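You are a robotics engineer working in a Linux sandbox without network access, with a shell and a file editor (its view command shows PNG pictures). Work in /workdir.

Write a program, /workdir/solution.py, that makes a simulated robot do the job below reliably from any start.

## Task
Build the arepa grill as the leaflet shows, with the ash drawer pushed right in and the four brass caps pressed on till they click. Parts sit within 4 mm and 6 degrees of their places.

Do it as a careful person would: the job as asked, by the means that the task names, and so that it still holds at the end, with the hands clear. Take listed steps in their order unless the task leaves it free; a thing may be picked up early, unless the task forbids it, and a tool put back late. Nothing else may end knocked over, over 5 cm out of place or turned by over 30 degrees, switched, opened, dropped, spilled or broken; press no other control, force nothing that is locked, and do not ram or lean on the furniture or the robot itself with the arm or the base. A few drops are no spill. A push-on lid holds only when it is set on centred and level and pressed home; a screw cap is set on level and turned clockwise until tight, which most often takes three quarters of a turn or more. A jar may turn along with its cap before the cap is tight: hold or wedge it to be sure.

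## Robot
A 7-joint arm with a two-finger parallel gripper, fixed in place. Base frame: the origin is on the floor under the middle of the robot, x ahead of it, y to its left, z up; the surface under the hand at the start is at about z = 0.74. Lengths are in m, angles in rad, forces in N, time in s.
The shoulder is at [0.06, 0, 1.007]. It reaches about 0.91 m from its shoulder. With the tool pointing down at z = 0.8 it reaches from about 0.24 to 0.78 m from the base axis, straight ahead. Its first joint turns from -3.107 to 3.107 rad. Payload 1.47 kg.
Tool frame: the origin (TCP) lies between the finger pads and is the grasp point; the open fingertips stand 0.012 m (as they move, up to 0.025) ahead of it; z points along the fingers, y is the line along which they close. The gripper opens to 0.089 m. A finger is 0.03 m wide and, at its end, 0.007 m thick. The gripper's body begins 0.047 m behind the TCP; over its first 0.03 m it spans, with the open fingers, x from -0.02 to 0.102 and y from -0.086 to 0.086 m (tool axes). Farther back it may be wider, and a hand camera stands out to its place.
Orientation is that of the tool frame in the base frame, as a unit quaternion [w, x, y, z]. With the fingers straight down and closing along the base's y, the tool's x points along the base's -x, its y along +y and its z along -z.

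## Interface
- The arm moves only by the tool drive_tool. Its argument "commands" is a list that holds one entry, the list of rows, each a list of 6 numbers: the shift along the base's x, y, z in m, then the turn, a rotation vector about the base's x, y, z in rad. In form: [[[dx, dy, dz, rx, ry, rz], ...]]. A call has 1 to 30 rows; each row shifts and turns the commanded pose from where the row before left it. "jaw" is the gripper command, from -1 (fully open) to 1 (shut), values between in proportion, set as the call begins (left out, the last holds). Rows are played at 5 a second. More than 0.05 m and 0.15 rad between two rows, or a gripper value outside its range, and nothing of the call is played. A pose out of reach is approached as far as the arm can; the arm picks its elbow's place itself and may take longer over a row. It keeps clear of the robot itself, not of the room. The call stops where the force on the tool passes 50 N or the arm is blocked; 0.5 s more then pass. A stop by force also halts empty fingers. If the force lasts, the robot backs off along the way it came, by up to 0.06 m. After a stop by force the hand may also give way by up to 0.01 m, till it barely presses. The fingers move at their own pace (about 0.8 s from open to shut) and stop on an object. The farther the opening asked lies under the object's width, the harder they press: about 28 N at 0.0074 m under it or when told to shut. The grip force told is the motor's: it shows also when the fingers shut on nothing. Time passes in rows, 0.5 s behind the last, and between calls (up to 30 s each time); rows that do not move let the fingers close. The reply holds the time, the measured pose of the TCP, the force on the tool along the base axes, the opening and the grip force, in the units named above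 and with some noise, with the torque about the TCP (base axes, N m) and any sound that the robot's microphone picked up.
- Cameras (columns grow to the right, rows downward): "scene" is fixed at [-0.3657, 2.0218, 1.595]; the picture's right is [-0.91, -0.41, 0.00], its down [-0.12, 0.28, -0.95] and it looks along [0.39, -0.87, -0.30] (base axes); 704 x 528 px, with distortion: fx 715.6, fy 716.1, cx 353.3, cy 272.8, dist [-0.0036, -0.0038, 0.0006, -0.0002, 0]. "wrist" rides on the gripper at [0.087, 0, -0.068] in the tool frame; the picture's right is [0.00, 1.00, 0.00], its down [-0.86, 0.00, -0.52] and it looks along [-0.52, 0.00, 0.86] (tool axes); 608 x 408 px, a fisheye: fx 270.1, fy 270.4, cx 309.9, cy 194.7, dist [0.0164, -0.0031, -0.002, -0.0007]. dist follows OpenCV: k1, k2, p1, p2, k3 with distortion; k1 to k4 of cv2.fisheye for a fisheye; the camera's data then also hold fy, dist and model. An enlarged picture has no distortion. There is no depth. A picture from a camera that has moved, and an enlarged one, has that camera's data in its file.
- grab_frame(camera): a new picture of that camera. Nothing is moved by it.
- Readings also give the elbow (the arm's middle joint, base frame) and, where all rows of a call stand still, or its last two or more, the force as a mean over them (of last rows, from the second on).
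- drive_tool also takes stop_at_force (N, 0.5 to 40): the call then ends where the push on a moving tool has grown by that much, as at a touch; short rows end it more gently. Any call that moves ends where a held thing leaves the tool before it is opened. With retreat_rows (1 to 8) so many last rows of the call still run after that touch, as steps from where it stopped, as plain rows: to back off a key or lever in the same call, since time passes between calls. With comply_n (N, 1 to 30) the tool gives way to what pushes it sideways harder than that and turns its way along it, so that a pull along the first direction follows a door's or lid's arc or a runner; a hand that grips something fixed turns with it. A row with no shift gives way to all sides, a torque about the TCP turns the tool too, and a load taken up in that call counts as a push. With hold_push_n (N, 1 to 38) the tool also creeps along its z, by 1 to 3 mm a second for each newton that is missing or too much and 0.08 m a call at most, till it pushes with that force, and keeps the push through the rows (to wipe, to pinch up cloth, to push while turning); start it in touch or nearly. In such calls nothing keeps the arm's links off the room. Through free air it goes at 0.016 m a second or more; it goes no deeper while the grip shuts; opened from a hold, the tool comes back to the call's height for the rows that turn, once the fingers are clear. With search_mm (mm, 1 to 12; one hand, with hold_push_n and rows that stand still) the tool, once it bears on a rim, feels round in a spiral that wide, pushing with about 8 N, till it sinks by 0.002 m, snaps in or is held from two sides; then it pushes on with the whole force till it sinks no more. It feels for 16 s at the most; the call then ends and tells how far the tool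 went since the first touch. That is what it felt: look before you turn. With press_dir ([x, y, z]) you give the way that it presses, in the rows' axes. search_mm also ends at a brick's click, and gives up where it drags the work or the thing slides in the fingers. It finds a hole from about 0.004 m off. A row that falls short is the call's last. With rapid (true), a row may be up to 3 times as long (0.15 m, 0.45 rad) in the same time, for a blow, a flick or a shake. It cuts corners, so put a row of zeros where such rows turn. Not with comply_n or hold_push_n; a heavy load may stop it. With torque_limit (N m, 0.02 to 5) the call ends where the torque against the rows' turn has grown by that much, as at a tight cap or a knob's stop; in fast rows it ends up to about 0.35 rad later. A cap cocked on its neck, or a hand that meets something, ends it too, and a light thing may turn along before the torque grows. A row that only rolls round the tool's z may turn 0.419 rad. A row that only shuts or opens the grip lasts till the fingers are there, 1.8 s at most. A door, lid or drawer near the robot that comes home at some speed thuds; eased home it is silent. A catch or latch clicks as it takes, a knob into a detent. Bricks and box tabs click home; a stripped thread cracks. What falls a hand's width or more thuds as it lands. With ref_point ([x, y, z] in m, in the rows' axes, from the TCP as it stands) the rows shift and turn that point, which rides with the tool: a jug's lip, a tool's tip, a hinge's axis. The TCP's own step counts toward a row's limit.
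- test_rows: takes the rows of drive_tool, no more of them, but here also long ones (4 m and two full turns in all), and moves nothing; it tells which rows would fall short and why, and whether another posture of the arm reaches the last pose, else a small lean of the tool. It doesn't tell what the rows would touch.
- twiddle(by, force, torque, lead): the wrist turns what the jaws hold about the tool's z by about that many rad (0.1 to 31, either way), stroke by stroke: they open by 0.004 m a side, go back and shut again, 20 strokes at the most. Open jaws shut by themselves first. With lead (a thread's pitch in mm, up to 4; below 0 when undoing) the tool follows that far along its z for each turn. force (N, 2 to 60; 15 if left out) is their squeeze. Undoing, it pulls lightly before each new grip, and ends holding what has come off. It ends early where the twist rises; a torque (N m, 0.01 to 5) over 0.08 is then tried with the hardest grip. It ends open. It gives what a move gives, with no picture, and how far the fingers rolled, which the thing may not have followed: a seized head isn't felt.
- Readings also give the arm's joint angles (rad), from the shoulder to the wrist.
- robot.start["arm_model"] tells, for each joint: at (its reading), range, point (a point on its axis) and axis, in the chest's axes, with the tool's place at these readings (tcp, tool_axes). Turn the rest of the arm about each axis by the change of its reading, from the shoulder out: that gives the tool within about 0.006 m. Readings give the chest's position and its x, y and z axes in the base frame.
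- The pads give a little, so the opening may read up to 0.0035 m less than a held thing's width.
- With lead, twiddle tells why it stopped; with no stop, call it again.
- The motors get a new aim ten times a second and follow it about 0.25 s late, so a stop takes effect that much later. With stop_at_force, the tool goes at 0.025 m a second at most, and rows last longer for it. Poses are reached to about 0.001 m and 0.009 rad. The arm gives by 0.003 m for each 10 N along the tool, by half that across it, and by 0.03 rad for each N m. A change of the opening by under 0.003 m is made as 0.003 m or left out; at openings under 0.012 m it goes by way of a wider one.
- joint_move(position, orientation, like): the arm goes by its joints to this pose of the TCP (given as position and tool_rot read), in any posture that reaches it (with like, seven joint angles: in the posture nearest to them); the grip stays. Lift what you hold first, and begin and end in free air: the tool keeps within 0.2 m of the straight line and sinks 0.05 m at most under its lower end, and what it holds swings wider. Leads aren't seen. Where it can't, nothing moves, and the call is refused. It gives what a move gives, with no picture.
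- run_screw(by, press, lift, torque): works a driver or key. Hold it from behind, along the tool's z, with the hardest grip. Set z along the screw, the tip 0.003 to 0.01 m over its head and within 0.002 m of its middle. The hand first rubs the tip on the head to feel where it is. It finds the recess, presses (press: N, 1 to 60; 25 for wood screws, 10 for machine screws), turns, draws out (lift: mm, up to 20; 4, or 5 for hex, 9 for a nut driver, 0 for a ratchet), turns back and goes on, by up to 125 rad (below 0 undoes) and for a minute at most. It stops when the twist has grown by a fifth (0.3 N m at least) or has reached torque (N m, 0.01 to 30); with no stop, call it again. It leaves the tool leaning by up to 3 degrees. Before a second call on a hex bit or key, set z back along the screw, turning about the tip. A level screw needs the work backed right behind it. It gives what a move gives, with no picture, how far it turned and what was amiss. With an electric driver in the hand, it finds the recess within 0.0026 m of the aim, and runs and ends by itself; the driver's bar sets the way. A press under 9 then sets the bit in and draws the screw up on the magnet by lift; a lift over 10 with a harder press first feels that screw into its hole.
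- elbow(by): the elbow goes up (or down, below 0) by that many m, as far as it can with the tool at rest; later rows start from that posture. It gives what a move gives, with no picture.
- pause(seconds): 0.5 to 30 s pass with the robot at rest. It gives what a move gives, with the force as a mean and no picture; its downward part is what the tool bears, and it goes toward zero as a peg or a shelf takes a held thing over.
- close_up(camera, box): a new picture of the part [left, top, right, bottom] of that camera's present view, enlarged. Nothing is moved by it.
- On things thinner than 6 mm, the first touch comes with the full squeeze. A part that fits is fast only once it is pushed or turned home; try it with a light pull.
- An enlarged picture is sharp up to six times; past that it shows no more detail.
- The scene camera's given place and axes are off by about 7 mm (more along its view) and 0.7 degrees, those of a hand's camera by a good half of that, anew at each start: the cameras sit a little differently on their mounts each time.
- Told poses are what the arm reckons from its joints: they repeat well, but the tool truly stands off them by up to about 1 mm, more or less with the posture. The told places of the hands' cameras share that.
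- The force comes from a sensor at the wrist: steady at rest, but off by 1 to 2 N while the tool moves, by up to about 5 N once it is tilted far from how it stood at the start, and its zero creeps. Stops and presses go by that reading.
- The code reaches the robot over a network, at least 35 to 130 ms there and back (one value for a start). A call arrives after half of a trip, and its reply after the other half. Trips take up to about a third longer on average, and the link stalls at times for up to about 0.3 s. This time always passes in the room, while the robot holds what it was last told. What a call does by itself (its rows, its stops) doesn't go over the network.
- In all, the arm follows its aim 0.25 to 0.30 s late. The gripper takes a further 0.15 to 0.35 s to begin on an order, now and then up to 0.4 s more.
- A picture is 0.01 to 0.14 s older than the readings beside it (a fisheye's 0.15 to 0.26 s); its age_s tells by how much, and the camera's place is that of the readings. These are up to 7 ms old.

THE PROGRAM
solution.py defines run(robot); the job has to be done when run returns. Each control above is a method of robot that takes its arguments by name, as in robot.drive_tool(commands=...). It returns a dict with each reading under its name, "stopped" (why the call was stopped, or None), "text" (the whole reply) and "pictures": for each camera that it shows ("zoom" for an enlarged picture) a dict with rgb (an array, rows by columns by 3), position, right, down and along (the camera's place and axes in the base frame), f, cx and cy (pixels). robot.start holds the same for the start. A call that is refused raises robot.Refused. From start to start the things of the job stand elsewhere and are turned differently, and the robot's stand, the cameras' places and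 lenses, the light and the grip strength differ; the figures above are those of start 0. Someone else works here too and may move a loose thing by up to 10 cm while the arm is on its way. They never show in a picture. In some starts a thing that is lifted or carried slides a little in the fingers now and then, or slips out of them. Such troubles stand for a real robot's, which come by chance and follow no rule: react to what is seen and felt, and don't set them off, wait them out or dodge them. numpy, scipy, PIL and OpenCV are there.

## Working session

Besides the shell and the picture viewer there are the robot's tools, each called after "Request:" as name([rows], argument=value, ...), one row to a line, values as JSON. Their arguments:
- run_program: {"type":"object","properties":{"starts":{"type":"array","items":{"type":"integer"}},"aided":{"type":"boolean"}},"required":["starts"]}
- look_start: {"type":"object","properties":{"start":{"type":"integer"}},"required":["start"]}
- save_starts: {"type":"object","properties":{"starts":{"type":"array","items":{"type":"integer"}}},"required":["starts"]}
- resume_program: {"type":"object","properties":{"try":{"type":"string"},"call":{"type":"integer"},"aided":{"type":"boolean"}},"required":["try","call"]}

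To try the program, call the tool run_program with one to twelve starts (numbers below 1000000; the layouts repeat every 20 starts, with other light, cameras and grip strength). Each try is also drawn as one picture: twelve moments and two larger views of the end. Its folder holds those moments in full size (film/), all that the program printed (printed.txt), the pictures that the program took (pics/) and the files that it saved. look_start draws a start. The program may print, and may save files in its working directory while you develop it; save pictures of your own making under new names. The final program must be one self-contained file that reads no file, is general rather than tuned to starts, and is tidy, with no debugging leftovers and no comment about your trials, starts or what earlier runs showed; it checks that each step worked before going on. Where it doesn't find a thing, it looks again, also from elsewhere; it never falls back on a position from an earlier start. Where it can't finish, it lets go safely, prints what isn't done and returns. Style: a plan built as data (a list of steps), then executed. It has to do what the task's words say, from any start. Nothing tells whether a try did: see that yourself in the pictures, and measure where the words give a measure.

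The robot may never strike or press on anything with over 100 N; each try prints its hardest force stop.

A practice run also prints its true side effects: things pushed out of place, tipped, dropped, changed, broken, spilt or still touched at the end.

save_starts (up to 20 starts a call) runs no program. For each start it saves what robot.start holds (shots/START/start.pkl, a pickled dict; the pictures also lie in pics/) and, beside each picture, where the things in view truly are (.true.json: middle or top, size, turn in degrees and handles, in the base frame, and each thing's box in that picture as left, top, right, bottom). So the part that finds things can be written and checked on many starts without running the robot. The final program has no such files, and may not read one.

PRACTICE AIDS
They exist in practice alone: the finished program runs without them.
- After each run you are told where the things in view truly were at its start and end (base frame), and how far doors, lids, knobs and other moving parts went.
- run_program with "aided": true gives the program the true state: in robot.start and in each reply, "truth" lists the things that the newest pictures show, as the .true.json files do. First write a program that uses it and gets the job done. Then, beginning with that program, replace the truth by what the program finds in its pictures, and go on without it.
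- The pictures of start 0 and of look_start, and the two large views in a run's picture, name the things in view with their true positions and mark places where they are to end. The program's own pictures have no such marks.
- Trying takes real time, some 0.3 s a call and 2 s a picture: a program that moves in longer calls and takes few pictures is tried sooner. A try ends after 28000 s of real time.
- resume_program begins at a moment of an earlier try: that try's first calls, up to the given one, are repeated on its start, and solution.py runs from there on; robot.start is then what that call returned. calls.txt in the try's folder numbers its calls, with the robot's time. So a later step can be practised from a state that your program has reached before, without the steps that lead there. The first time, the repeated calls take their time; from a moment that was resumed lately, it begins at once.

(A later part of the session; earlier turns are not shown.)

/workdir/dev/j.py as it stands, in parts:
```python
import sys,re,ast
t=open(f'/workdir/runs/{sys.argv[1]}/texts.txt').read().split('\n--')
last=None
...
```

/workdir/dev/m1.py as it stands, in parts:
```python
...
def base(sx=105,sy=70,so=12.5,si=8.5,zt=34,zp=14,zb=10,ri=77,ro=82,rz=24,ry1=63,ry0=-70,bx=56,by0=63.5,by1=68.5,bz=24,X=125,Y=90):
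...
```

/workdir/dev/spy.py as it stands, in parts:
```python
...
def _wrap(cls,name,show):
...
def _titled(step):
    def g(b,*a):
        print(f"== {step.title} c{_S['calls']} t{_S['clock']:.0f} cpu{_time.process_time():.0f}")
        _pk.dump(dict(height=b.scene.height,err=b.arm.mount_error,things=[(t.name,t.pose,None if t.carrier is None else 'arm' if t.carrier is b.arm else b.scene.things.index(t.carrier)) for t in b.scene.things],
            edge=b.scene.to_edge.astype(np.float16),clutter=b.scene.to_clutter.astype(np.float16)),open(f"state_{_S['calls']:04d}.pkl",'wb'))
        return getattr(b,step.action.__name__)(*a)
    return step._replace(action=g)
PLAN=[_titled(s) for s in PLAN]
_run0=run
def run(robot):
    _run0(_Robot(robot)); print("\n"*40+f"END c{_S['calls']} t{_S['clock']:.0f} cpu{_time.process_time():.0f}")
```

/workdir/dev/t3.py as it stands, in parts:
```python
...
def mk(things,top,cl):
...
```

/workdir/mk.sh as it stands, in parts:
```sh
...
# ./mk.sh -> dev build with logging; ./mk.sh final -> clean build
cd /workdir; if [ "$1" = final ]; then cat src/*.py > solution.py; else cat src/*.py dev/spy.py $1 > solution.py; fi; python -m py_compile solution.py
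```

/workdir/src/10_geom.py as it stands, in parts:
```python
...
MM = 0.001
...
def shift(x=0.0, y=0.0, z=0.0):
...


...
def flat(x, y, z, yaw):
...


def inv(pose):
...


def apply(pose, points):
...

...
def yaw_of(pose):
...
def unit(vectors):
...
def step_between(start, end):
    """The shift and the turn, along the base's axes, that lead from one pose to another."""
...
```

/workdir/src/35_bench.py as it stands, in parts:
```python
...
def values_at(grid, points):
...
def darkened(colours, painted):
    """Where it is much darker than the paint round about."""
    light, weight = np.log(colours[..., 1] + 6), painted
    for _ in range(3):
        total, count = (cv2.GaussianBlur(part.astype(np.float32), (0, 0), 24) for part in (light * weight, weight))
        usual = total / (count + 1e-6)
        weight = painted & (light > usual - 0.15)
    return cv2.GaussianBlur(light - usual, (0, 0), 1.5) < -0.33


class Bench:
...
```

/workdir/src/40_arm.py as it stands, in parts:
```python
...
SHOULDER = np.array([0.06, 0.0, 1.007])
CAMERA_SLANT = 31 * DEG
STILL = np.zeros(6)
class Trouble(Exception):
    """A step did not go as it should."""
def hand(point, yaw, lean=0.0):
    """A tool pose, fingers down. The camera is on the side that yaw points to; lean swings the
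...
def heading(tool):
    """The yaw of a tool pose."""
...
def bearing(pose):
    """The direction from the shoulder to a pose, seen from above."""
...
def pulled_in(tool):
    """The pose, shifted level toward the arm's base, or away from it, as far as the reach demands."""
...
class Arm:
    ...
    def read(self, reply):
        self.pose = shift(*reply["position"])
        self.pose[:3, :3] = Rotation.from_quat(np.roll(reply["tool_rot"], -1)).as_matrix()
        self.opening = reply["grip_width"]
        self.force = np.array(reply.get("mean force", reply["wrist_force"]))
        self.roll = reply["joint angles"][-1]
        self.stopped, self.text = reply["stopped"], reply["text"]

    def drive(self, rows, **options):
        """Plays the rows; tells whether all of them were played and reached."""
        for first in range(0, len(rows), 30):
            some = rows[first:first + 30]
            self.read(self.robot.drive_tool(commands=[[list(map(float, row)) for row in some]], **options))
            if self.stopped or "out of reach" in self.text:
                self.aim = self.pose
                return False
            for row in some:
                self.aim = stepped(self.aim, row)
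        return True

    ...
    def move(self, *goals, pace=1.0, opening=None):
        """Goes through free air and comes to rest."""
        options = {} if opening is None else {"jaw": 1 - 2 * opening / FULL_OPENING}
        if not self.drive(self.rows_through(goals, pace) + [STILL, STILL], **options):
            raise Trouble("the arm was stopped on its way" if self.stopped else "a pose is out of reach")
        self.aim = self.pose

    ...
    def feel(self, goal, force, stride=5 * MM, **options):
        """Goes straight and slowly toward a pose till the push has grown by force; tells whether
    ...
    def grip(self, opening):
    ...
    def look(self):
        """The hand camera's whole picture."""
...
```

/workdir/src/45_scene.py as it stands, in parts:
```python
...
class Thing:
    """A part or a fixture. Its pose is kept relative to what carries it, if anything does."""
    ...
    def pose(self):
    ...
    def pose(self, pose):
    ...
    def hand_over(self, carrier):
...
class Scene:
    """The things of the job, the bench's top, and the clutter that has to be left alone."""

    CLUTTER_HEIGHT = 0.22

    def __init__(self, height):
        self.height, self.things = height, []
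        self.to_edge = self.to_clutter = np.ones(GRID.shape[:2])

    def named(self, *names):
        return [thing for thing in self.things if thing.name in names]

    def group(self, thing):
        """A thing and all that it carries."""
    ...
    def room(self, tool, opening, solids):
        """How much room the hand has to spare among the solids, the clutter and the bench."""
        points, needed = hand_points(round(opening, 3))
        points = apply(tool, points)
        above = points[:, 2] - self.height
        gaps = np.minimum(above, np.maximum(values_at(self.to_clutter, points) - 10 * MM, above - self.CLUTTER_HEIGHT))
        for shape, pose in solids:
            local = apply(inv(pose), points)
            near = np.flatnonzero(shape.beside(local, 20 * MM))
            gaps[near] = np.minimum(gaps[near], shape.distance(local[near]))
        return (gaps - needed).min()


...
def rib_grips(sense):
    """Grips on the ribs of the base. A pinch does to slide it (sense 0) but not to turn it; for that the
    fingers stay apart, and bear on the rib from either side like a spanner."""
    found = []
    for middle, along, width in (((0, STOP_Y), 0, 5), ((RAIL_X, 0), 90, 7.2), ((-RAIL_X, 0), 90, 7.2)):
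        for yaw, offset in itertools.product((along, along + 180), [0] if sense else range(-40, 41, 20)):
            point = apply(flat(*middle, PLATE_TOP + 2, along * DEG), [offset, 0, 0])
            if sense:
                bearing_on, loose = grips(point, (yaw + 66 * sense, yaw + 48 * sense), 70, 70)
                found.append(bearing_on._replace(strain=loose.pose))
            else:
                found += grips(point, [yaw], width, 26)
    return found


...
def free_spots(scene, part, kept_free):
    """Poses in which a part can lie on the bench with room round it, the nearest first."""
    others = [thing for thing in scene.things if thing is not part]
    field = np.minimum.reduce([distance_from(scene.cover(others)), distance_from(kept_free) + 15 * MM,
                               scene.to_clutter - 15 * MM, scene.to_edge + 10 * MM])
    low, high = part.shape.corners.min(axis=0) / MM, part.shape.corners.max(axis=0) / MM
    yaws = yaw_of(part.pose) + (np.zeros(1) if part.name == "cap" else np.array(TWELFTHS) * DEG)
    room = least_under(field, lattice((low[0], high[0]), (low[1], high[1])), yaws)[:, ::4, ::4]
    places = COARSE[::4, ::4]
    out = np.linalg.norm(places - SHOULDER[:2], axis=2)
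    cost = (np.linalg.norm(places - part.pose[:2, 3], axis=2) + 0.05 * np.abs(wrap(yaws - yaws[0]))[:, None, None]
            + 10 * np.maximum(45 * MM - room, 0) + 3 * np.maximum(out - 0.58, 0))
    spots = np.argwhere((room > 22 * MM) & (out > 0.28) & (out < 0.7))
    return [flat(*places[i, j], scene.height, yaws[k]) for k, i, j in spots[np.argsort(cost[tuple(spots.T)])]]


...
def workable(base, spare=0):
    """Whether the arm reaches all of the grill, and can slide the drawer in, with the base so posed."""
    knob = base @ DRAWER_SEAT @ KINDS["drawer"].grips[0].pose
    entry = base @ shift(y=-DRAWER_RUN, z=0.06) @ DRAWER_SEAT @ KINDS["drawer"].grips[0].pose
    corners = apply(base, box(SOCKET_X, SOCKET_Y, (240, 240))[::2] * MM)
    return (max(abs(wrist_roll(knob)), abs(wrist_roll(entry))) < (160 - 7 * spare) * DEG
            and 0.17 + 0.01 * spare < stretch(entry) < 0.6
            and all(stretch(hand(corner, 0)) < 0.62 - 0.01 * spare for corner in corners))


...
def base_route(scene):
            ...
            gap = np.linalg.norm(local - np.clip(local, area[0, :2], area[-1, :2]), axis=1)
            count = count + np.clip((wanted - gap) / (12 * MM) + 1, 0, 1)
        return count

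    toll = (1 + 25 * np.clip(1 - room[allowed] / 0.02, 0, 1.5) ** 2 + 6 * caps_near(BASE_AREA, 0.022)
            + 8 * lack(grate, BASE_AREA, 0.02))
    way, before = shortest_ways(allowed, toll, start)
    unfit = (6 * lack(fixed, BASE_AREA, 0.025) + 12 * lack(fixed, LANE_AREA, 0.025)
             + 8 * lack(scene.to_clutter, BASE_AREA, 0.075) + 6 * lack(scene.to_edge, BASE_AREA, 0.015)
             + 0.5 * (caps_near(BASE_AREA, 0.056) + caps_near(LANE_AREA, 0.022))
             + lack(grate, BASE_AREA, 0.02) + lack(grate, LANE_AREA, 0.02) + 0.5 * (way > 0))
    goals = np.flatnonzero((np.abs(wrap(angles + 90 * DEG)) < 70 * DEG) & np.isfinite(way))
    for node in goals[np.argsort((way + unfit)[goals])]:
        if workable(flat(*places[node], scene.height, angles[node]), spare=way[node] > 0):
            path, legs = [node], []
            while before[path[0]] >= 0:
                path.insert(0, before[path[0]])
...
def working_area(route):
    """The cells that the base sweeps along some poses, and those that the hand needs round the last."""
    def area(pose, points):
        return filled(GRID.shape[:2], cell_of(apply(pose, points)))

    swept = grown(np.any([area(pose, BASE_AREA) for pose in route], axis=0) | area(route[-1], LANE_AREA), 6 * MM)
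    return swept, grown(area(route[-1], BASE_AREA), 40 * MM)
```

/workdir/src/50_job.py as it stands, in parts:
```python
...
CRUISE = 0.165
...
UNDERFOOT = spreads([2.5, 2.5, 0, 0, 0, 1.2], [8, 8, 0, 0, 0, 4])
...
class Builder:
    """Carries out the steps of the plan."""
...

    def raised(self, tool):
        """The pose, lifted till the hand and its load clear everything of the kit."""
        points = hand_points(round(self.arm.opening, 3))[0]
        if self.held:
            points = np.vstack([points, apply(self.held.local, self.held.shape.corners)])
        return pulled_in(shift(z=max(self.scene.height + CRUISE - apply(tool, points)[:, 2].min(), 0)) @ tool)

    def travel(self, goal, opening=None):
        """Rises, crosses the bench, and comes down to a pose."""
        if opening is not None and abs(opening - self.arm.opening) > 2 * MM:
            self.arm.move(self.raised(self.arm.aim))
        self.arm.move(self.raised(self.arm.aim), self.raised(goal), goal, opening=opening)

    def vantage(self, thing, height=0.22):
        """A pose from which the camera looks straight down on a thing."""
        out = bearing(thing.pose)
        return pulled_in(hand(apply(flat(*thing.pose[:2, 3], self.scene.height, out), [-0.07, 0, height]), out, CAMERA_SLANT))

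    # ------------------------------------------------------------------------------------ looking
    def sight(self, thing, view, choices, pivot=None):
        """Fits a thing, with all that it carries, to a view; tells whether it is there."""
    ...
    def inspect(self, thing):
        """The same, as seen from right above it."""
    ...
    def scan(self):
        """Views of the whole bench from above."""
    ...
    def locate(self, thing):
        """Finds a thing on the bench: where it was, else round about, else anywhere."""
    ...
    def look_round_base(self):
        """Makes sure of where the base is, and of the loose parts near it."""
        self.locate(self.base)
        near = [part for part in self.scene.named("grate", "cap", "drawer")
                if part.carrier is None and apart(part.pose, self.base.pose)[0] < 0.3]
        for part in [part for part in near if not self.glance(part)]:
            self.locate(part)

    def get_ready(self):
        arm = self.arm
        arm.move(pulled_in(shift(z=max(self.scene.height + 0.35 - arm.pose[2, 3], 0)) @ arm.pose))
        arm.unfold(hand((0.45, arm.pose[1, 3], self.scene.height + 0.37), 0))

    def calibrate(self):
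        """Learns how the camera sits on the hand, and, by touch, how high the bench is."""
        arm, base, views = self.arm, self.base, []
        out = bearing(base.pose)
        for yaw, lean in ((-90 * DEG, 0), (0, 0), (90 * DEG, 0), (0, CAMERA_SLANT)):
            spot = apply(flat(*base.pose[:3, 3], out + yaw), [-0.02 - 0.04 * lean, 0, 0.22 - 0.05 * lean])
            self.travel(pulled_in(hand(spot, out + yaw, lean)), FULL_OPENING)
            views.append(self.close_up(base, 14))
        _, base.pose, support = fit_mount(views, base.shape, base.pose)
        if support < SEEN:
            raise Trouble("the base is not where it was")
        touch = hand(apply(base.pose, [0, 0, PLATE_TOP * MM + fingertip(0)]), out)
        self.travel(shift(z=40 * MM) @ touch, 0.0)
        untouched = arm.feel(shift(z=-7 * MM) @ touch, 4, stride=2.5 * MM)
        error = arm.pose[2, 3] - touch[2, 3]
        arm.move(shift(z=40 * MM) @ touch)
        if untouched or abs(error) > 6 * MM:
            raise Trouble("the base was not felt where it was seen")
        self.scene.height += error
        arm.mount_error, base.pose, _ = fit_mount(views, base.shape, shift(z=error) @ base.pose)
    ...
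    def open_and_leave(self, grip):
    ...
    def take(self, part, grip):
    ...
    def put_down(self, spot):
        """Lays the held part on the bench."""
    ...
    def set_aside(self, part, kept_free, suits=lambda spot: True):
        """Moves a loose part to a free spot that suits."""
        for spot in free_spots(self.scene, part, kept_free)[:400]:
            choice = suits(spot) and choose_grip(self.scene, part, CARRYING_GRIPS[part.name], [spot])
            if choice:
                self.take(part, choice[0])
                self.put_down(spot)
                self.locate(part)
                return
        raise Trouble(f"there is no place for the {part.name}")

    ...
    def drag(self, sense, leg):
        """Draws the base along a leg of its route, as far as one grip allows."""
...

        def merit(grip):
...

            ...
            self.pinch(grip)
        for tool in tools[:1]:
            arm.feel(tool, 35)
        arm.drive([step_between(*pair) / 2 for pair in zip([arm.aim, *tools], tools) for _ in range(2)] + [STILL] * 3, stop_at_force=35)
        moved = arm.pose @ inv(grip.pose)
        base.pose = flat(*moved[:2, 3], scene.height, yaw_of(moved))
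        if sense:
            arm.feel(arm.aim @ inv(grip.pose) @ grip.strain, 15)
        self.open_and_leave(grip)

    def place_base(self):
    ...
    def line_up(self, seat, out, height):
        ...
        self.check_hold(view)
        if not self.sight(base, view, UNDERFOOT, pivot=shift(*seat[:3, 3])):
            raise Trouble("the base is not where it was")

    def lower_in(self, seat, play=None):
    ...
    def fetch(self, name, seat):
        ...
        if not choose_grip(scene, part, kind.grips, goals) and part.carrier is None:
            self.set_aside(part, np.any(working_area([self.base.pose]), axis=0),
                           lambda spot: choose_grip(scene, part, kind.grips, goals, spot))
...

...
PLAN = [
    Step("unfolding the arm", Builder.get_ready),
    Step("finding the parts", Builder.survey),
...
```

```bash
cd /workdir && cp -r src /tmp/src_ctx5 && python - <<'E'
import re
def sub(f,a,b,n=1):
    s=open(f).read(); assert s.count(a)>=1,(f,a); open(f,'w').write(s.replace(a,b) if n==0 else s.replace(a,b,n))
A,S,J='src/40_arm.py','src/45_scene.py','src/50_job.py'
sub(A,'''        self.roll = reply["joint angles"][-1]
        self.stopped, self.text = reply["stopped"], reply["text"]
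''','''        self.twisted, self.roll = abs(reply["joint angles"][2]) > 1.3, reply["joint angles"][-1]
        self.stopped, self.text = reply["stopped"], reply["text"]
''')
sub(A,'''        """Plays the rows; tells whether all of them were played and reached."""''','''        """Plays the rows; tells whether all of them were played."""''')
sub(A,'''            if self.stopped or "out of reach" in self.text:
                self.aim = self.pose
                return False
''','''            if self.stopped or "out of reach" in self.text:
                self.aim = self.pose
                if self.stopped:
                    return False
                raise Trouble("a pose is out of reach")
''')
sub(A,'''            raise Trouble("the arm was stopped on its way" if self.stopped else "a pose is out of reach")''','''            raise Trouble("the arm was stopped on its way")''')
sub(S,'''    CLUTTER_HEIGHT = 0.22

''','')
sub(S,'''        gaps = np.minimum(above, np.maximum(values_at(self.to_clutter, points) - 10 * MM, above - self.CLUTTER_HEIGHT))
''','''        aside = values_at(self.to_clutter, points)
        gaps = np.minimum(above, np.maximum(aside - 10 * MM, above - np.clip(0.08 - 2 * aside, 0.08, 0.22)))
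''')
sub(S,'spots = np.argwhere((room > 22 * MM) & (out > 0.28) & (out < 0.7))','spots = np.argwhere((room > 10 * MM) & (out > 0.28) & (out < 0.78))')
sub(S,'(160 - 7 * spare)','(160 - 10 * spare)')
sub(S,'0.17 + 0.01 * spare','0.17 + 0.02 * spare')
sub(S,'0.62 - 0.01 * spare','0.62 - 0.02 * spare')
sub(S,'BASE_AREA, 0.075)','BASE_AREA, 0.04)')
sub(S,'LANE_AREA), 6 * MM)','LANE_AREA), 12 * MM)')
sub(S,'yaw + 66 * sense, yaw + 48 * sense','yaw + 62 * sense, yaw + 48 * sense')
sub(J,'''        if opening is not None and abs(opening - self.arm.opening) > 2 * MM:
            self.arm.move(self.raised(self.arm.aim))
        self.arm.move(self.raised(self.arm.aim), self.raised(goal), goal, opening=opening)

    def vantage(self, thing, height=0.22):
        """A pose from which the camera looks straight down on a thing."""
        out = bearing(thing.pose)
        return pulled_in(hand(apply(flat(*thing.pose[:2, 3], self.scene.height, out), [-0.07, 0, height]), out, CAMERA_SLANT))
''','''        arm = self.arm
        if self.held:
            opening = None
        elif arm.twisted:
            self.unfold()
        if opening is not None and abs(opening - arm.opening) > 2 * MM:
            arm.move(self.raised(arm.aim))
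        arm.move(self.raised(arm.aim), self.raised(goal), goal, opening=opening)

    def unfold(self):
        """Rises well clear of the bench, and gives the arm its plainest posture."""
        arm, out = self.arm, bearing(self.arm.pose)
        high = hand(apply(flat(*SHOULDER[:2], self.scene.height, out), [0.44, 0, 0.35]), heading(arm.pose))
        arm.move(self.raised(arm.aim), high)
        arm.unfold(high)

    def vantage(self, thing, height=0.22):
        """A pose from which the camera looks down on a thing; the more steeply, the farther out it is."""
        out = bearing(thing.pose)
        lean = np.interp(np.linalg.norm(thing.pose[:2, 3] - SHOULDER[:2]), [0.33, 0.5], [0, CAMERA_SLANT])
        spot = apply(flat(*thing.pose[:2, 3], self.scene.height, out), [-0.02 - 0.09 * lean, 0, height])
        return self.raised(hand(spot, out, lean))
''')
sub(J,'''        for tool in tools[:1]:
            arm.feel(tool, 35)
        arm.drive([step_between(*pair) / 2 for pair in zip([arm.aim, *tools], tools) for _ in range(2)] + [STILL] * 3, stop_at_force=35)
        moved = arm.pose @ inv(grip.pose)
        base.pose = flat(*moved[:2, 3], scene.height, yaw_of(moved))
        if sense:
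            arm.feel(arm.aim @ inv(grip.pose) @ grip.strain, 15)
        self.open_and_leave(grip)
''','''            tools.append(shift(*3 * MM * unit(tools[-1][:3, 3] - tools[-3][:3, 3])) @ tools[-1])
        try:
            arm.feel(tools[0], 35)
            rows = [step_between(*pair) / 2 for pair in zip([arm.aim, *tools], tools) for _ in range(2)]
            arm.drive(rows + [STILL] * 3, stop_at_force=35)
        finally:
            moved = arm.pose @ inv(grip.pose)
            base.pose = flat(*moved[:2, 3], scene.height, yaw_of(moved))
            if sense:
                arm.feel(arm.aim @ inv(grip.pose) @ grip.strain, 15)
            self.open_and_leave(grip)
''')
sub(J,'''np.any(working_area([self.base.pose]), axis=0),''','''working_area([self.base.pose])[1],''')
E
sed -n 1,40p dev/t3.py; cat dev/t4.py
```

```text
exec(open('dev/tools.py').read())
import time
def mk(things,top,cl):
    sc=Scene(.74)
    for n,P in things:
        t=Thing(n,P); sc.things.append(t)
        sc.things+=[Thing(m,P@L,t) for m,L in PACKED.get(n,())]
    sc.to_edge=distance_from(~top); sc.to_clutter=distance_from(cl); return sc
ims=[]
for s,(things,top,cl) in pickle.load(open('data/maps.pkl','rb')).items():
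    sc=mk(things,top,cl); t=time.time(); legs=base_route(sc); t=time.time()-t; r=[sc.named('base')[0].pose]+[p for _,l in legs for p in l]; print([(a,len(l),(step_between(l[0],l[-1])[[0,1,5]]*[1e3,1e3,57.3]).round().tolist()) for a,l in legs])
    sw,ring=working_area(r)
    im=np.zeros(top.shape+(3,),np.uint8); im[top]=60; im[cl]=(200,200,0); im[ring]=(40,40,110); im[sw]=(60,60,160); im[sc.cover(sc.things)]+=np.array((90,50,0),np.uint8)
    for P,c in [(p,(120,120,200)) for p in r[::4]]+[(r[-1],(0,255,0))]:
        cv2.polylines(im,[cell_of(apply(P,box(125,90,0)[[0,2,6,4]]*MM))[:,::-1].astype(np.int32)],True,c)
    way=[x for x in sc.named('cap','grate') if (sc.cover([x])&(sw|ring if x.name=='cap' else sw)).any()]
    for x in way:
        for spot in free_spots(sc,x,sw|ring):
            if choose_grip(sc,x,CARRYING_GRIPS[x.name],[spot]): x.pose=spot; im[sc.cover([x])]=(255,0,0); break
    B=sc.named('base')[0]; B.pose=r[-1]
    print(s,len(r),r[-1][:2,3].round(3),round(yaw_of(r[-1])/DEG),[x.name for x in way],'%.1fs'%t)
    ims.append(im[20:340,30:650][::-1,::-1])
sheet(ims,3)
# grips for all layouts from truth
exec(open('dev/tools.py').read())
import time
for s in range(20):
    seen={}
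    for c in ('scene','wrist'):
        for t in json.load(open(f'shots/{s}/pics/000_{c}.true.json'))['things']: seen[(t['name'],tuple(t['centre']))]=t
    by={}
    for t in seen.values(): by.setdefault(t['name'].split()[-1],[]).append(t)
    sc=Scene(.74); p=max(by['post'],key=lambda t:t['centre'][1])['centre']
    rack=Thing('rack',flat(p[0]+.124,p[1]-.081,.74,0)); sc.things=[rack]+[Thing(m,rack.pose@L,rack) for m,L in PACKED['rack'] if m!='post']
    B=Thing('base',flat(.6,p[1]-.36,.74,-80*DEG)); sc.things+=[B]+[Thing('post',B.pose@part_pose(x,y,14),B) for x,y in CORNERS]
    d=by['drawer'][0]; D=Thing('drawer',flat(*d['centre'][:2],.74,d['yaw']*DEG)); sc.things.append(D)
    line=f'{s} '; t0=time.time()
    for st in PLAN[7:11]:
        n,seat,_=st.arguments; part=min([x for x in sc.named(n) if x.carrier is rack],key=lambda x:x.pose[0,3])
        ch=choose_grip(sc,part,KINDS[n].grips,[B.pose@seat@turn(z=a*DEG) for a in HALVES])
        if not ch: line+=' NONE'; continue
        g=ch[0]; line+=f" | lean {tilt_of(g.pose@turn(x=np.pi))/DEG:.0f} x{g.pose[0,3]*1e3:.0f} z{g.pose[2,3]*1e3:.0f} st {apart(g.pose,g.strain)[1]/DEG:.0f}"
        part.hand_over(B); part.pose=ch[1]
    goal=[B.pose@DRAWER_SEAT]
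    ch=choose_grip(sc,D,KINDS['drawer'].grips,goal); line+=f' || direct {bool(ch)} workable {workable(B.pose)}'
    ch=choose_grip(sc,D,CARRYING_GRIPS['drawer'],[flat(.45,-.3,.74,a*DEG) for a in TWELFTHS])
    if ch: g=ch[0]; line+=f" lean {tilt_of(g.pose@turn(x=np.pi))/DEG:.0f} cost {g.cost:.1f} {(g.pose[:3,3]*1e3).round()}"
    print(line,'%.1f'%(time.time()-t0))
```

```bash
cd /workdir && cat > dev/ed.py <<'E'
def sub(f,a,b,n=1):
    f={'G':'src/10_geom.py','M':'src/20_models.py','V':'src/30_vision.py','B':'src/35_bench.py','A':'src/40_arm.py','S':'src/45_scene.py','J':'src/50_job.py','spy':'dev/spy.py'}.get(f,f)
    s=open('/workdir/'+f).read(); assert s.count(a)>=1,(f,a); assert n==0 or s.count(a)==1,('ambiguous',f,a)
    open('/workdir/'+f,'w').write(s.replace(a,b))
E
python - <<'E'
exec(open('/workdir/dev/ed.py').read())
sub('J','''        high = hand(apply(flat(*SHOULDER[:2], self.scene.height, out), [0.44, 0, 0.35]), heading(arm.pose))
        arm.move(self.raised(arm.aim), high)
        arm.unfold(high)
''','''        arm.move(self.raised(arm.aim), self.raised(arm.aim, 0.3))
        arm.unfold(hand(apply(flat(*SHOULDER[:2], self.scene.height, out), [0.44, 0, 0.33]), out))
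''')
sub('J','''    def raised(self, tool):''','''    def raised(self, tool, clearance=CRUISE):''')
sub('J','''self.scene.height + CRUISE - apply''','''self.scene.height + clearance - apply''')
sub('J','''    def get_ready(self):
        arm = self.arm
        arm.move(pulled_in(shift(z=max(self.scene.height + 0.35 - arm.pose[2, 3], 0)) @ arm.pose))
        arm.unfold(hand((0.45, arm.pose[1, 3], self.scene.height + 0.37), 0))

''','')
sub('J','Builder.get_ready','Builder.unfold')
sub('J','''        self.take(part, choice[0])
                self.put_down(spot)
''','''        self.take(part, choice[0])
                self.put_down(spot)
''')
sub('J','''        """Makes sure of where the base is, and of the loose parts near it."""
''','''        """Makes sure of where the base is, and of the loose parts near it."""
        if self.held:
            self.put_down(self.taken_from)
''')
sub('J','''        if not self.sight(base, view, UNDERFOOT, pivot=shift(*seat[:3, 3])):
''','''        if not self.sight(base, view, UNDERFOOT, pivot=shift(*seat[:3, 3])):
            self.locate(base)
''')
sub('J','''        for _ in range(3):
            try:
                step.action(builder, *step.arguments)
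                break
            except Trouble as trouble:
                print(f"{step.title}: {trouble}")
''','''        for _ in range(4):
            try:
                if builder.held and builder.arm.opening < 0.4 * builder.held_by.width:
                    builder.inspect(builder.held); builder.arm.look(); builder.held = None; builder.scan()
                    print("dropped")
                    return
                step.action(builder, *step.arguments)
                break
            except (Trouble, robot.Refused) as trouble:
                print(f"{step.title}: {trouble}")
''')
sub('spy','''cpu{_time.process_time():.0f}")
        _pk.dump(dict(height''','''cpu{_time.process_time():.0f} real{_time.time()-_T0:.0f}")
        _pk.dump(dict(height''')
sub('spy','''_S={''','''_T0=_time.time()
_S={''')
sub('spy','''print("\\n"*40+f"END c{_S['calls']} t{_S['clock']:.0f} cpu{_time.process_time():.0f}")''','''print("\\n"*400+f"END c{_S['calls']} t{_S['clock']:.0f} cpu{_time.process_time():.0f} real{_time.time()-_T0:.0f}")''')
sub('spy','''            edge=b.scene''','''            fitted=[b.scene.things.index(t) for t in b.fitted],step=_TITLES.index(step.title),edge=b.scene''')
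sub('spy','''PLAN=[_titled''','''_TITLES=[s.title for s in PLAN]
_wrap(Builder,'unfold',lambda s:print(f"  unfold c{_S['calls']}"))
PLAN=[_titled''')
E
cat > dev/resume.py <<'E'
# python dev/resume.py RUN CALL -> solution.py that carries on from that state
import sys,base64,zlib,os,pickle
raw=open(f'/workdir/runs/{sys.argv[1]}/state_{int(sys.argv[2]):04d}.pkl','rb').read()
open('/tmp/res.py','w').write(f'''
import base64 as _b64,zlib as _zl
_D=_pk.loads(_zl.decompress(_b64.b64decode({base64.b64encode(zlib.compress(raw))!r})))
_init0=Builder.__init__
def _init(self,robot):
    if 'wrist' not in robot.start.get('pictures',{{}}): robot.start=dict(robot.start,pictures=robot.grab_frame(camera='wrist')['pictures'])
    _init0(self,robot); sc=self.scene; sc.height=_D['height']; self.arm.mount_error=_D['err']
    sc.to_edge=_D['edge'].astype(float); sc.to_clutter=_D['clutter'].astype(float)
    sc.things=[Thing(n,P) for n,P,c in _D['things']]
    for t,(n,P,c) in zip(sc.things,_D['things']):
        if isinstance(c,int): t.hand_over(sc.things[c])
    self.base=sc.named('base')[0]; self.fitted=[sc.things[i] for i in _D['fitted']]; _S['calls']+={int(sys.argv[2])}
    self.arm.look()
Builder.__init__=_init
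PLAN=PLAN[_D['step']:{sys.argv[3] if len(sys.argv)>3 else ''}]
''')
os.system('/workdir/mk.sh /tmp/res.py')
E
./mk.sh && python dev/t3.py
```

```text
[(1, 24, [60.0, -25.0, 95.0])]
0 25 [0.582 0.017] -66 [] 3.2s
[(-1, 38, [-30.0, 15.0, -165.0])]
2 39 [ 0.577 -0.071] -74 ['cap'] 3.0s
[(1, 26, [60.0, -5.0, 105.0])]
5 27 [ 0.578 -0.077] -76 ['grate', 'cap'] 3.6s
[(1, 16, [-40.0, -10.0, 55.0])]
7 17 [ 0.571 -0.123] -82 ['grate', 'cap'] 3.0s
[(0, 21, [60.0, -35.0, 0.0]), (1, 24, [15.0, -30.0, 95.0])]
8 46 [ 0.567 -0.122] -80 ['grate', 'cap'] 2.9s
[(1, 30, [-55.0, 5.0, 125.0]), (0, 10, [-25.0, 0.0, 0.0])]
13 41 [ 0.581 -0.029] -68 ['grate', 'cap', 'cap', 'cap'] 3.1s
```

Request:
run_program(starts=[24,28], aided=true)

```text
start 24: the program ran to its end; ended at 809 s after 426 calls; force stops 0; side effects: ag bar is still touched; picture: runs/013_start24/film.png
truly, at the start (base frame, m): grill base middle [0.575, -0.02, 0.757], turned -86.0 degrees; grooved corner post middle [0.385, 0.34, 0.813], turned -90.0 degrees; grooved corner post middle [0.385, 0.286, 0.813], turned -90.0 degrees; grooved corner post middle [0.385, 0.232, 0.813], turned -90.0 degrees; grooved corner post middle [0.385, 0.178, 0.813], turned -90.0 degrees; notched side panel middle [0.639, 0.265, 0.797], turned -90.0 degrees; ledged end panel middle [0.534, 0.265, 0.797], turned -90.0 degrees; notched side panel middle [0.589, 0.265, 0.797], turned -90.0 degrees; ledged end panel middle [0.481, 0.265, 0.797], turned -90.0 degrees; ash drawer middle [0.679, -0.445, 0.749], turned -123.0 degrees; charcoal grate middle [0.58, -0.254, 0.762], turned 4.0 degrees; grill bar middle [0.349, -0.418, 0.765], turned 0.0 degrees; grill bar middle [0.377, -0.418, 0.765], turned 0.0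 degrees; grill bar middle [0.403, -0.418, 0.765], turned 0.0 degrees; grill bar middle [0.431, -0.418, 0.765], turned 0.0 degrees; grill bar middle [0.459, -0.418, 0.765], turned 0.0 degrees
truly, at the end (base frame, m): grill base middle [0.552, -0.028, 0.757], turned -65.0 degrees; grooved corner post middle [0.532, -0.153, 0.816], turned -156.0 degrees; grooved corner post middle [0.444, 0.038, 0.816], turned -65.0 degrees; grooved corner post middle [0.66, -0.094, 0.816], turned -66.0 degrees; grooved corner post middle [0.572, 0.097, 0.816], turned -65.0 degrees; notched side panel middle [0.488, -0.057, 0.821], turned 115.0 degrees; ledged end panel middle [0.596, -0.123, 0.821], turned -155.0 degrees; notched side panel middle [0.616, 0.002, 0.821], turned 115.0 degrees; ledged end panel middle [0.508, 0.067, 0.821], turned -155.0 degrees; ash drawer middle [0.537, -0.035, 0.761], turned -65.0 degrees; charcoal grate middle [0.553, -0.026, 0.828], turned 115.0 degrees; grill bar middle [0.521, 0.041, 0.863], turned 115.0 degrees; grill bar middle [0.534, 0.013, 0.863], turned 115.0 degrees; grill bar middle [0.546, -0.014, 0.863], turned 114.0 degrees; grill bar middle [0.551, -0.045, 0.889], turned 112.0 degrees; grill bar middle [0.459, -0.418, 0.765], turned 0.0 degrees
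.6 2.5][-0.3 2.3 -0.4] vs truth [0.7 0.5 2.6] yaw 0.2 tilt 35
  s90 c385 base sup 0.51>0.50/1796 d[0.4 0.7 0.0][0.0 0.0 -0.0] vs truth [0.9 0.6 4.2] yaw -0.2 tilt 0
    c389 t740 at [547.5 -14.1 883.8] F[-0.6 0.0 1.0] w9.6 touch  
  let go at [-14.5 1.4 125.8] F[-0.6 0.0 1.0] w9.6
  s91 c392 bar sup 0.66>0.71/137 d[-0.4 -1.7 0.2][0.0 0.0 -0.2] vs truth [2.4 0.5 0.4] yaw -0.4 tilt 34
== bar 4 of 6 c392 t744 cpu59 real1434
  take bar [423.3 -417.6 765.2] cost 0.0 lean 0 strain 0 stretch 0.478 roll 41
  s92 c394 bar sup 0.57>0.56/144 d[-0.1 -0.6 0.0][0.0 0.0 0.1] vs truth [-7.8 -0.2 0.2] yaw 0.2 tilt 11
  s93 c402 bar (held) sup 0.68/90 d[1.4 -0.3 -2.5][0.1 1.6 -0.0] vs truth [1.9 1.4 2.9] yaw -0.2 tilt 52
  s94 c402 base sup 0.45>0.45/1831 d[-0.2 -0.6 0.0][0.0 0.0 0.1] vs truth [0.3 0.5 4.2] yaw -0.1 tilt 0
    c406 t772 at [557.6 -42.2 885.9] F[-0.5 0.2 1.6] w9.6 touch  
bar 4 of 6: the bar did not go down
== bar 4 of 6 c407 t774 cpu62 real1496
  s95 c409 bar (held) sup 0.70/93 d[0.4 0.1 -0.9][-0.0 3.4 -0.3] vs truth [3.2 1.8 3.6] yaw 2.2 tilt 53
  s96 c409 base sup 0.45>0.45/1832 d[-0.2 0.3 0.0][0.0 0.0 0.0] vs truth [0.5 0.8 4.2] yaw -0.0 tilt 0
    c413 t785 at [558.0 -41.8 885.3] F[-0.5 0.0 1.7] w9.6 touch  
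bar 4 of 6: the bar did not go down
== bar 4 of 6 c414 t786 cpu65 real1525
  s97 c416 bar (held) sup 0.70/82 d[0.9 -0.2 -0.7][0.1 2.5 0.1] vs truth [5.6 2.5 3.0] yaw 1.3 tilt 53
  s98 c416 base sup 0.44>0.45/1889 d[-0.0 0.2 0.0][0.0 0.0 -0.1] vs truth [0.7 0.9 4.2] yaw -0.1 tilt 0
    c420 t797 at [557.6 -42.0 884.7] F[-0.5 0.6 1.8] w9.6 touch  
bar 4 of 6: the bar did not go down
== bar 4 of 6 c421 t799 cpu69 real1559
  s99 c423 bar (held) sup 0.69/82 d[2.0 0.1 -1.3][-0.0 2.6 -0.0] vs truth [8.0 3.9 3.9] yaw 2.8 tilt 54
  s100 c423 base sup 0.43>0.42/1773 d[0.1 -0.1 0.0][0.0 0.0 -0.1] vs truth [0.7 0.8 4.2] yaw -0.2 tilt 0
    c425 t808 at [555.6 -43.2 884.3] F[-0.3 0.6 1.3] w9.6 touch  
bar 4 of 6: the bar did not go down
Not done: bar 4 of 6, bar 5 of 6, bar 6 of 6, cap 1 of 4, cap 2 of 4, cap 3 of 4, cap 4 of 4, withdrawing
















































































































































































































































































































































































































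END c426 t809 cpu73 real1594

start 28: the program ran to its end; ended at 381 s after 200 calls; force stops 0; side effects: none; picture: runs/013_start28/film.png
truly, at the start (base frame, m): grill base middle [0.49, -0.055, 0.757], turned -175.0 degrees; grooved corner post middle [0.385, 0.24, 0.813], turned -90.0 degrees; grooved corner post middle [0.385, 0.186, 0.813], turned -90.0 degrees; grooved corner post middle [0.385, 0.132, 0.813], turned -90.0 degrees; grooved corner post middle [0.385, 0.078, 0.813], turned -90.0 degrees; notched side panel middle [0.639, 0.165, 0.797], turned -90.0 degrees; ledged end panel middle [0.534, 0.165, 0.797], turned -90.0 degrees; notched side panel middle [0.589, 0.165, 0.797], turned -90.0 degrees; ledged end panel middle [0.481, 0.165, 0.797], turned -90.0 degrees; ash drawer middle [0.693, -0.515, 0.749], turned -57.0 degrees; charcoal grate middle [0.575, -0.264, 0.762], turned 18.0 degrees; grill bar middle [0.349, -0.518, 0.765], turned 0.0 degrees; grill bar middle [0.377, -0.518, 0.765], turned 0.0 degrees; grill bar middle [0.403, -0.518, 0.765], turned 0.0 degrees; grill bar middle [0.431, -0.518, 0.765], turned 0.0 degrees; grill bar middle [0.459, -0.518, 0.765], turned 0.0 degrees
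truly, at the end (base frame, m): grill base middle [0.541, -0.131, 0.757], turned -82.0 degrees; grooved corner post middle [0.385, 0.24, 0.813], turned -90.0 degrees; grooved corner post middle [0.378, -0.063, 0.751], turned -46.0 degrees; grooved corner post middle [0.626, -0.225, 0.815], turned -82.0 degrees; grooved corner post middle [0.595, -0.017, 0.815], turned -82.0 degrees; notched side panel middle [0.639, 0.165, 0.797], turned -90.0 degrees; ledged end panel middle [0.534, 0.165, 0.797], turned -90.0 degrees; notched side panel middle [0.589, 0.165, 0.797], turned -90.0 degrees; ledged end panel middle [0.481, 0.165, 0.797], turned -90.0 degrees; ash drawer middle [0.693, -0.515, 0.749], turned -57.0 degrees; charcoal grate middle [0.61, -0.37, 0.762], turned 18.0 degrees; grill bar middle [0.349, -0.518, 0.765], turned 0.0 degrees; grill bar middle [0.377, -0.518, 0.765], turned 0.0 degrees; grill bar middle [0.403, -0.518, 0.765], turned 0.0 degrees; grill bar middle [0.431, -0.518, 0.765], turned 0.0 degrees; grill bar middle [0.459, -0.518, 0.765], turned 0.0 degrees
oll -9
  s33 c129 cap sup 0.92/150 d[0.6 -0.4 0.6][0.0 0.0 0.0]
    c137 t276 at [370.2 -330.7 767.8] F[-0.5 0.2 0.7] w27.5 touch  
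  let go at [172.0 -198.8 -0.2] F[-0.5 0.2 0.7] w27.5
  s34 c142 cap sup 1.00/60 d[-0.7 -0.4 0.0][0.0 0.0 0.0]
== post 1 of 4 c142 t284 cpu41 real496
  take post [385.1 78.1 752.0] cost 0.0 lean 0 strain 0 stretch 0.275 roll 14
  s35 c145 post sup 0.87/537 d[0.2 -0.3 0.2][-0.1 -0.0 0.1] vs truth [0.2 -0.2 0.7] yaw 0.0 tilt 0
  s36 c153 post (held) sup 0.87/226 d[0.7 0.4 -1.2][0.3 0.1 0.2] vs truth [0.6 -0.3 0.4] yaw 0.3 tilt 0
  s37 c153 base sup 0.79/394 d[0.1 -0.7 0.0][0.0 0.0 0.1] vs truth [0.2 -0.8 4.0] yaw 0.5 tilt 0
    c157 t312 at [594.9 -16.7 856.2] F[-0.6 0.2 0.7] w22.0 touch  
  let go at [-105.3 70.7 14.4] F[-0.6 0.2 0.7] w22.0
  s38 c160 post sup 0.92/515 d[0.9 0.2 0.1][-0.1 0.0 -0.1] vs truth [0.8 -0.1 0.6] yaw 0.4 tilt 0
== post 2 of 4 c160 t315 cpu43 real554
  take post [385.1 132.1 752.0] cost 0.0 lean 0 strain 0 stretch 0.291 roll 22
  s39 c162 post sup 0.87/538 d[0.7 -0.4 0.4][-0.1 -0.1 0.1] vs truth [0.7 -0.3 0.9] yaw 0.0 tilt 0
  s40 c170 post (held) sup 0.88/227 d[-0.1 0.4 0.1][0.0 -0.4 -0.1] vs truth [1.0 0.0 0.5] yaw 0.3 tilt 0
  s41 c170 base sup 0.84/257 d[-0.2 0.5 0.0][0.0 0.0 0.0] vs truth [0.6 -0.6 4.0] yaw 0.5 tilt 0
  let go at [105.4 70.4 14.5] F[-1.7 1.8 7.9] w22.0
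  s42 c177 post sup 0.90/503 d[0.1 -0.5 0.3][-0.1 -0.0 -0.2] vs truth [0.6 -0.4 0.8] yaw 0.3 tilt 0
== post 3 of 4 c177 t344 cpu44 real616
  take post [385.2 186.1 752.0] cost 0.0 lean 0 strain 0 stretch 0.313 roll 30
  s43 c179 post sup 0.87/542 d[0.3 -0.6 0.1][-0.1 -0.0 0.0] vs truth [0.4 -0.4 0.6] yaw -0.0 tilt 0
    c186 SOUND ['heard: thud']
    c186 t361 at [454.3 -30.9 1008.1] F[0.0 0.1 0.1] w0.0 stopped in row 10: the held thing left the tool; the commanded pose is now the measured one {'heard': 'thud'} 
    new keys {'heard': 'thud'}
post 3 of 4: the arm was stopped on its way
  s44 c188 post (held) sup 0.19>0.17/173 UNSEEN d[-2.9 11.1 0.0][0.0 -0.0 3.2] vs truth [57.0 45.2 50.5] yaw 44.7 tilt 90
dropped
















































































































































































































































































































































































































END c200 t381 cpu45 real680
```

```bash
cd /workdir && ls -la --time-style=full-iso runs/013_start24/{state_0000.pkl,printed.txt} runs/013_start28/{state_0000.pkl,printed.txt} && python - <<'E'
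exec(open('/workdir/dev/ed.py').read())
sub('spy','''print("\\n"*400+''','''print(" "*2600+''')
E
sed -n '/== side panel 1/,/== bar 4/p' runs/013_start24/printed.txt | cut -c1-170
```

```text
-rw-r--r-- 1 agent agent   14893 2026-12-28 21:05:18.859396911 +0000 runs/013_start24/printed.txt
-rw-r--r-- 1 agent agent 1034080 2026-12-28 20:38:44.606955665 +0000 runs/013_start24/state_0000.pkl
-rw-r--r-- 1 agent agent    6104 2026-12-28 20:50:04.214925145 +0000 runs/013_start28/printed.txt
-rw-r--r-- 1 agent agent 1034080 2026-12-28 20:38:44.526125389 +0000 runs/013_start28/state_0000.pkl
== side panel 1 of 2 c197 t367 cpu38 real671
  take side panel [588.8 265.7 750.2] cost 0.0 lean 0 strain 0 stretch 0.522 roll -64
  s47 c200 side panel sup 0.83/143 d[0.4 -1.5 1.0][-1.1 0.1 -0.0] vs truth [0.4 1.1 1.2] yaw 0.2 tilt 1
  s48 c208 side panel (held) sup 0.74/96 d[-0.1 -0.5 -0.1][-0.3 1.3 -0.2] vs truth [1.2 -2.0 1.6] yaw 0.4 tilt 1
  s49 c208 base sup 0.79/498 d[0.8 0.6 0.0][0.0 0.0 0.0] vs truth [0.7 -0.7 4.2] yaw -0.2 tilt 0
    c212 t400 at [616.5 -0.1 863.6] F[-0.2 -2.3 -2.6] w2.9 touch  
  let go at [1.6 70.5 36.8] F[-0.2 -2.3 -2.6] w2.9
  s50 c215 side panel sup 0.77/142 d[2.3 -0.3 0.6][-0.2 -0.2 -0.2] vs truth [1.0 -3.3 0.8] yaw -0.3 tilt 0
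== side panel 2 of 2 c215 t403 cpu39 real750
  take side panel [638.8 265.8 750.2] cost 0.0 lean 0 strain 0 stretch 0.566 roll -66
  s51 c217 side panel sup 0.82/143 d[0.7 -1.9 0.6][-1.3 0.0 -0.0] vs truth [0.7 1.6 0.8] yaw 0.1 tilt 1
  s52 c225 side panel (held) sup 0.74/90 d[-0.4 -0.1 -1.3][-0.3 2.9 -0.2] vs truth [1.5 -2.8 1.0] yaw 0.1 tilt 0
  s53 c225 base sup 0.75/573 d[-0.7 0.1 0.0][0.0 0.0 0.1] vs truth [0.5 0.1 4.2] yaw -0.1 tilt 0
    c229 t436 at [490.7 -59.6 863.0] F[0.3 -3.0 -2.5] w2.9 touch  
  let go at [3.7 -69.3 37.5] F[0.3 -3.0 -2.5] w2.9
  s54 c232 side panel sup 0.81/141 d[2.1 0.2 0.7][-0.0 -0.3 -0.1] vs truth [0.9 -2.0 0.9] yaw -0.1 tilt 0
== end panel 1 of 2 c232 t439 cpu40 real832
  take end panel [482.8 265.3 750.2] cost 0.0 lean 0 strain 0 stretch 0.430 roll -58
  s55 c234 end panel sup 0.93/180 d[-1.6 1.8 -0.7][1.1 0.8 -0.1] vs truth [0.9 -0.6 -0.5] yaw 0.1 tilt 1
  s56 c242 end panel (held) sup 0.89/94 d[1.4 -0.2 -2.2][-0.3 2.6 -0.2] vs truth [2.6 0.6 2.2] yaw 0.3 tilt 1
  s57 c242 base sup 0.71/542 d[0.0 0.2 0.0][0.0 0.0 -0.1] vs truth [0.5 0.1 4.2] yaw -0.2 tilt 0
    c246 t470 at [508.5 66.7 861.9] F[2.7 1.1 -2.6] w2.9 touch  
  let go at [-104.9 1.8 37.2] F[2.7 1.1 -2.6] w2.9
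  s58 c249 end panel sup 0.77/182 d[0.3 0.3 2.1][0.6 0.4 0.1] vs truth [1.0 0.5 1.3] yaw -0.1 tilt 1
== end panel 2 of 2 c249 t473 cpu41 real895
  take end panel [532.8 265.5 750.2] cost 0.0 lean 0 strain 0 stretch 0.473 roll -61
  s59 c251 end panel sup 0.88/185 d[-0.8 -2.2 1.3][-1.1 -0.3 -0.0] vs truth [0.1 -0.6 1.5] yaw 0.1 tilt 1
  s60 c259 end panel (held) sup 0.91/85 d[1.2 -0.2 -1.0][-0.1 0.9 -0.2] vs truth [0.6 0.6 2.0] yaw 0.1 tilt 0
  s61 c259 base sup 0.59>0.59/534 d[-0.1 -0.1 0.0][0.0 0.0 0.1] vs truth [0.2 0.1 4.2] yaw -0.0 tilt 0
    c263 t502 at [596.6 -124.5 861.9] F[-0.3 0.3 -1.4] w2.9 touch  
  let go at [106.2 1.5 36.1] F[-0.3 0.3 -1.4] w2.9
  s62 c266 end panel sup 0.81/181 d[-1.2 0.3 0.8][0.2 -0.2 0.1] vs truth [-0.8 -0.6 1.0] yaw 0.1 tilt 0
== clearing the drawer's lane c266 t506 cpu42 real962
  s63 c269 base sup 0.67/988 d[-0.1 -0.2 0.0][0.0 0.0 -0.1] vs truth [-0.0 0.1 4.2] yaw -0.1 tilt 0
  s64 c270 grate sup 0.81/1008 d[0.0 -0.1 0.0][0.0 0.0 0.1] vs truth [1.1 -0.6 -0.3] yaw 0.3 tilt 0
  s65 c271 cap sup 0.86/48 d[0.5 0.1 0.0][0.0 0.0 -0.1]
  s66 c272 cap sup 0.95/22 d[0.4 0.4 0.0][0.0 0.0 0.1]
  s67 c273 cap sup 0.83/43 d[0.5 0.2 0.0][0.0 0.0 0.3]
== drawer 1 of 1 c273 t511 cpu43 real978
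  take drawer [679.1 -445.3 740.2] cost 1.2 lean 20 strain 0 stretch 0.625 roll 3
  s68 c276 drawer sup 0.96/460 d[0.1 0.2 1.1][0.0 0.0 -0.0] vs truth [0.2 -0.5 1.8] yaw 0.1 tilt 0
    c284 t535 at [651.3 -377.4 773.4] F[0.6 -0.3 -1.3] w2.9 touch  
  let go at [415.9 -106.8 1.0] F[0.6 -0.3 -1.3] w2.9
  s69 c289 drawer sup 0.88/464 d[-0.7 -0.4 0.0][0.0 0.0 0.3] vs truth [-0.4 0.7 0.7] yaw 0.4 tilt 0
  take drawer [629.6 -449.3 740.2] cost 0.6 lean 18 strain 0 stretch 0.531 roll 137
  s70 c293 drawer sup 0.77/440 d[-0.1 0.7 0.6][0.0 0.0 0.1] vs truth [0.3 0.8 1.3] yaw 0.5 tilt 0
  s71 c301 drawer (held) sup 0.64>0.64/165 d[0.1 0.2 -1.0][0.0 -0.0 -0.1] vs truth [-1.0 0.2 1.1] yaw -0.0 tilt 0
  s72 c301 base sup 0.61>0.61/437 d[-0.0 -0.5 0.0][0.0 0.0 0.1] vs truth [-0.4 -0.1 4.2] yaw -0.0 tilt 0
  let go at [0.0 -22.4 12.9] F[0.2 0.1 -2.0] w30.0
    c312 t595 at [446.1 -77.2 780.3] F[-0.4 -0.5 -0.2] w0.0 touch  
  push short -0.5
  s73 c315 drawer sup 0.79/136 d[-0.4 0.1 0.9][0.0 0.0 -0.1] vs truth [-0.0 0.6 1.6] yaw -0.1 tilt 0
== grate 1 of 1 c315 t599 cpu45 real1125
  take grate [581.1 -254.6 740.2] cost 0.0 lean 0 strain 0 stretch 0.505 roll 60
  s74 c318 grate sup 0.68/1385 d[-0.4 1.1 -1.2][0.0 0.0 -0.2] vs truth [0.6 0.5 -1.5] yaw 0.1 tilt 0
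  s75 c326 grate (held) sup 0.59>0.59/1242 d[0.4 0.6 -2.5][0.3 -0.2 -0.1] vs truth [0.3 0.0 1.1] yaw -0.2 tilt 0
  s76 c326 base sup 0.50>0.49/654 d[0.1 1.0 0.0][0.0 0.0 -0.2] vs truth [0.5 0.2 4.2] yaw -0.2 tilt 0
    c330 t631 at [552.1 -26.5 852.0] F[-0.6 0.1 -2.7] w11.6 touch  
  let go at [-0.8 0.5 67.3] F[-0.6 0.1 -2.7] w11.6
  s77 c333 grate sup 0.52>0.52/1444 d[1.6 -0.6 1.7][0.0 0.0 0.1] vs truth [-0.6 -0.1 -2.6] yaw -0.1 tilt 0
== bar 1 of 6 c333 t634 cpu49 real1198
  take bar [339.3 -417.8 765.2] cost 0.0 lean 0 strain 0 stretch 0.427 roll 34
  s78 c336 bar sup 0.50>0.53/136 d[1.8 -1.0 -0.1][0.0 0.0 0.1] vs truth [-7.9 -0.8 0.1] yaw 0.2 tilt 11
  s79 c344 bar (held) sup 0.77/91 d[0.2 -0.5 -3.1][0.1 2.2 -0.2] vs truth [0.7 -0.0 2.8] yaw 0.9 tilt 68
  s80 c344 base sup 0.46>0.46/1482 d[-0.2 0.2 0.0][0.0 0.0 0.1] vs truth [0.7 0.5 4.2] yaw -0.1 tilt 0
    c348 t666 at [522.4 40.1 881.8] F[-0.5 0.0 1.1] w10.0 touch  
  let go at [-74.7 1.5 125.7] F[-0.5 0.0 1.1] w10.0
  s81 c351 bar sup 0.71/141 d[0.7 -0.1 0.3][0.0 0.0 0.1] vs truth [-0.0 0.2 0.5] yaw -0.0 tilt 79
== bar 2 of 6 c351 t669 cpu52 real1276
  take bar [367.3 -417.7 765.2] cost 0.0 lean 0 strain 0 stretch 0.443 roll 36
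  s82 c353 bar sup 0.58>0.59/135 d[1.8 -0.2 -0.0][0.0 0.0 0.1] vs truth [-7.9 0.0 0.2] yaw 0.2 tilt 11
  s83 c361 bar (held) sup 0.71/102 d[0.5 -0.2 -0.1][0.1 1.0 -0.0] vs truth [0.1 0.4 1.2] yaw -0.9 tilt 72
  s84 c361 base sup 0.53>0.53/1724 d[0.2 -0.0 0.0][0.0 0.0 0.0] vs truth [0.8 0.3 4.2] yaw -0.1 tilt 0
    c365 t697 at [534.8 13.2 883.8] F[-0.2 0.1 0.8] w10.0 touch  
  let go at [-44.9 1.6 124.7] F[-0.2 0.1 0.8] w10.0
  s85 c368 bar sup 0.78/138 d[0.3 -0.1 0.3][0.0 0.0 0.1] vs truth [-0.1 0.4 0.5] yaw 0.0 tilt 79
== bar 3 of 6 c368 t700 cpu54 real1339
  take bar [395.3 -417.7 765.2] cost 0.0 lean 0 strain 0 stretch 0.460 roll 39
  s86 c370 bar sup 0.57>0.56/144 d[0.1 -0.1 0.1][0.0 0.0 0.1] vs truth [-7.7 0.2 0.3] yaw 0.2 tilt 11
  s87 c378 bar (held) sup 0.69/82 d[0.7 -0.7 -3.7][0.2 -1.0 0.1] vs truth [0.1 0.2 5.4] yaw -0.2 tilt 36
  s88 c378 base sup 0.54>0.54/1795 d[-0.6 -0.5 0.0][0.0 0.0 -0.1] vs truth [0.1 0.6 4.2] yaw -0.2 tilt 0
    c382 t729 at [545.8 -14.3 883.7] F[-0.5 0.2 1.1] w9.6 touch  
bar 3 of 6: the bar did not go down
== bar 3 of 6 c383 t730 cpu56 real1396
  s89 c385 bar (held) sup 0.63>0.80/95 d[-0.0 0.6 2.5][-0.3 2.3 -0.4] vs truth [0.7 0.5 2.6] yaw 0.2 tilt 35
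  s90 c385 base sup 0.51>0.50/1796 d[0.4 0.7 0.0][0.0 0.0 -0.0] vs truth [0.9 0.6 4.2] yaw -0.2 tilt 0
    c389 t740 at [547.5 -14.1 883.8] F[-0.6 0.0 1.0] w9.6 touch  
  let go at [-14.5 1.4 125.8] F[-0.6 0.0 1.0] w9.6
  s91 c392 bar sup 0.66>0.71/137 d[-0.4 -1.7 0.2][0.0 0.0 -0.2] vs truth [2.4 0.5 0.4] yaw -0.4 tilt 34
== bar 4 of 6 c392 t744 cpu59 real1434
```

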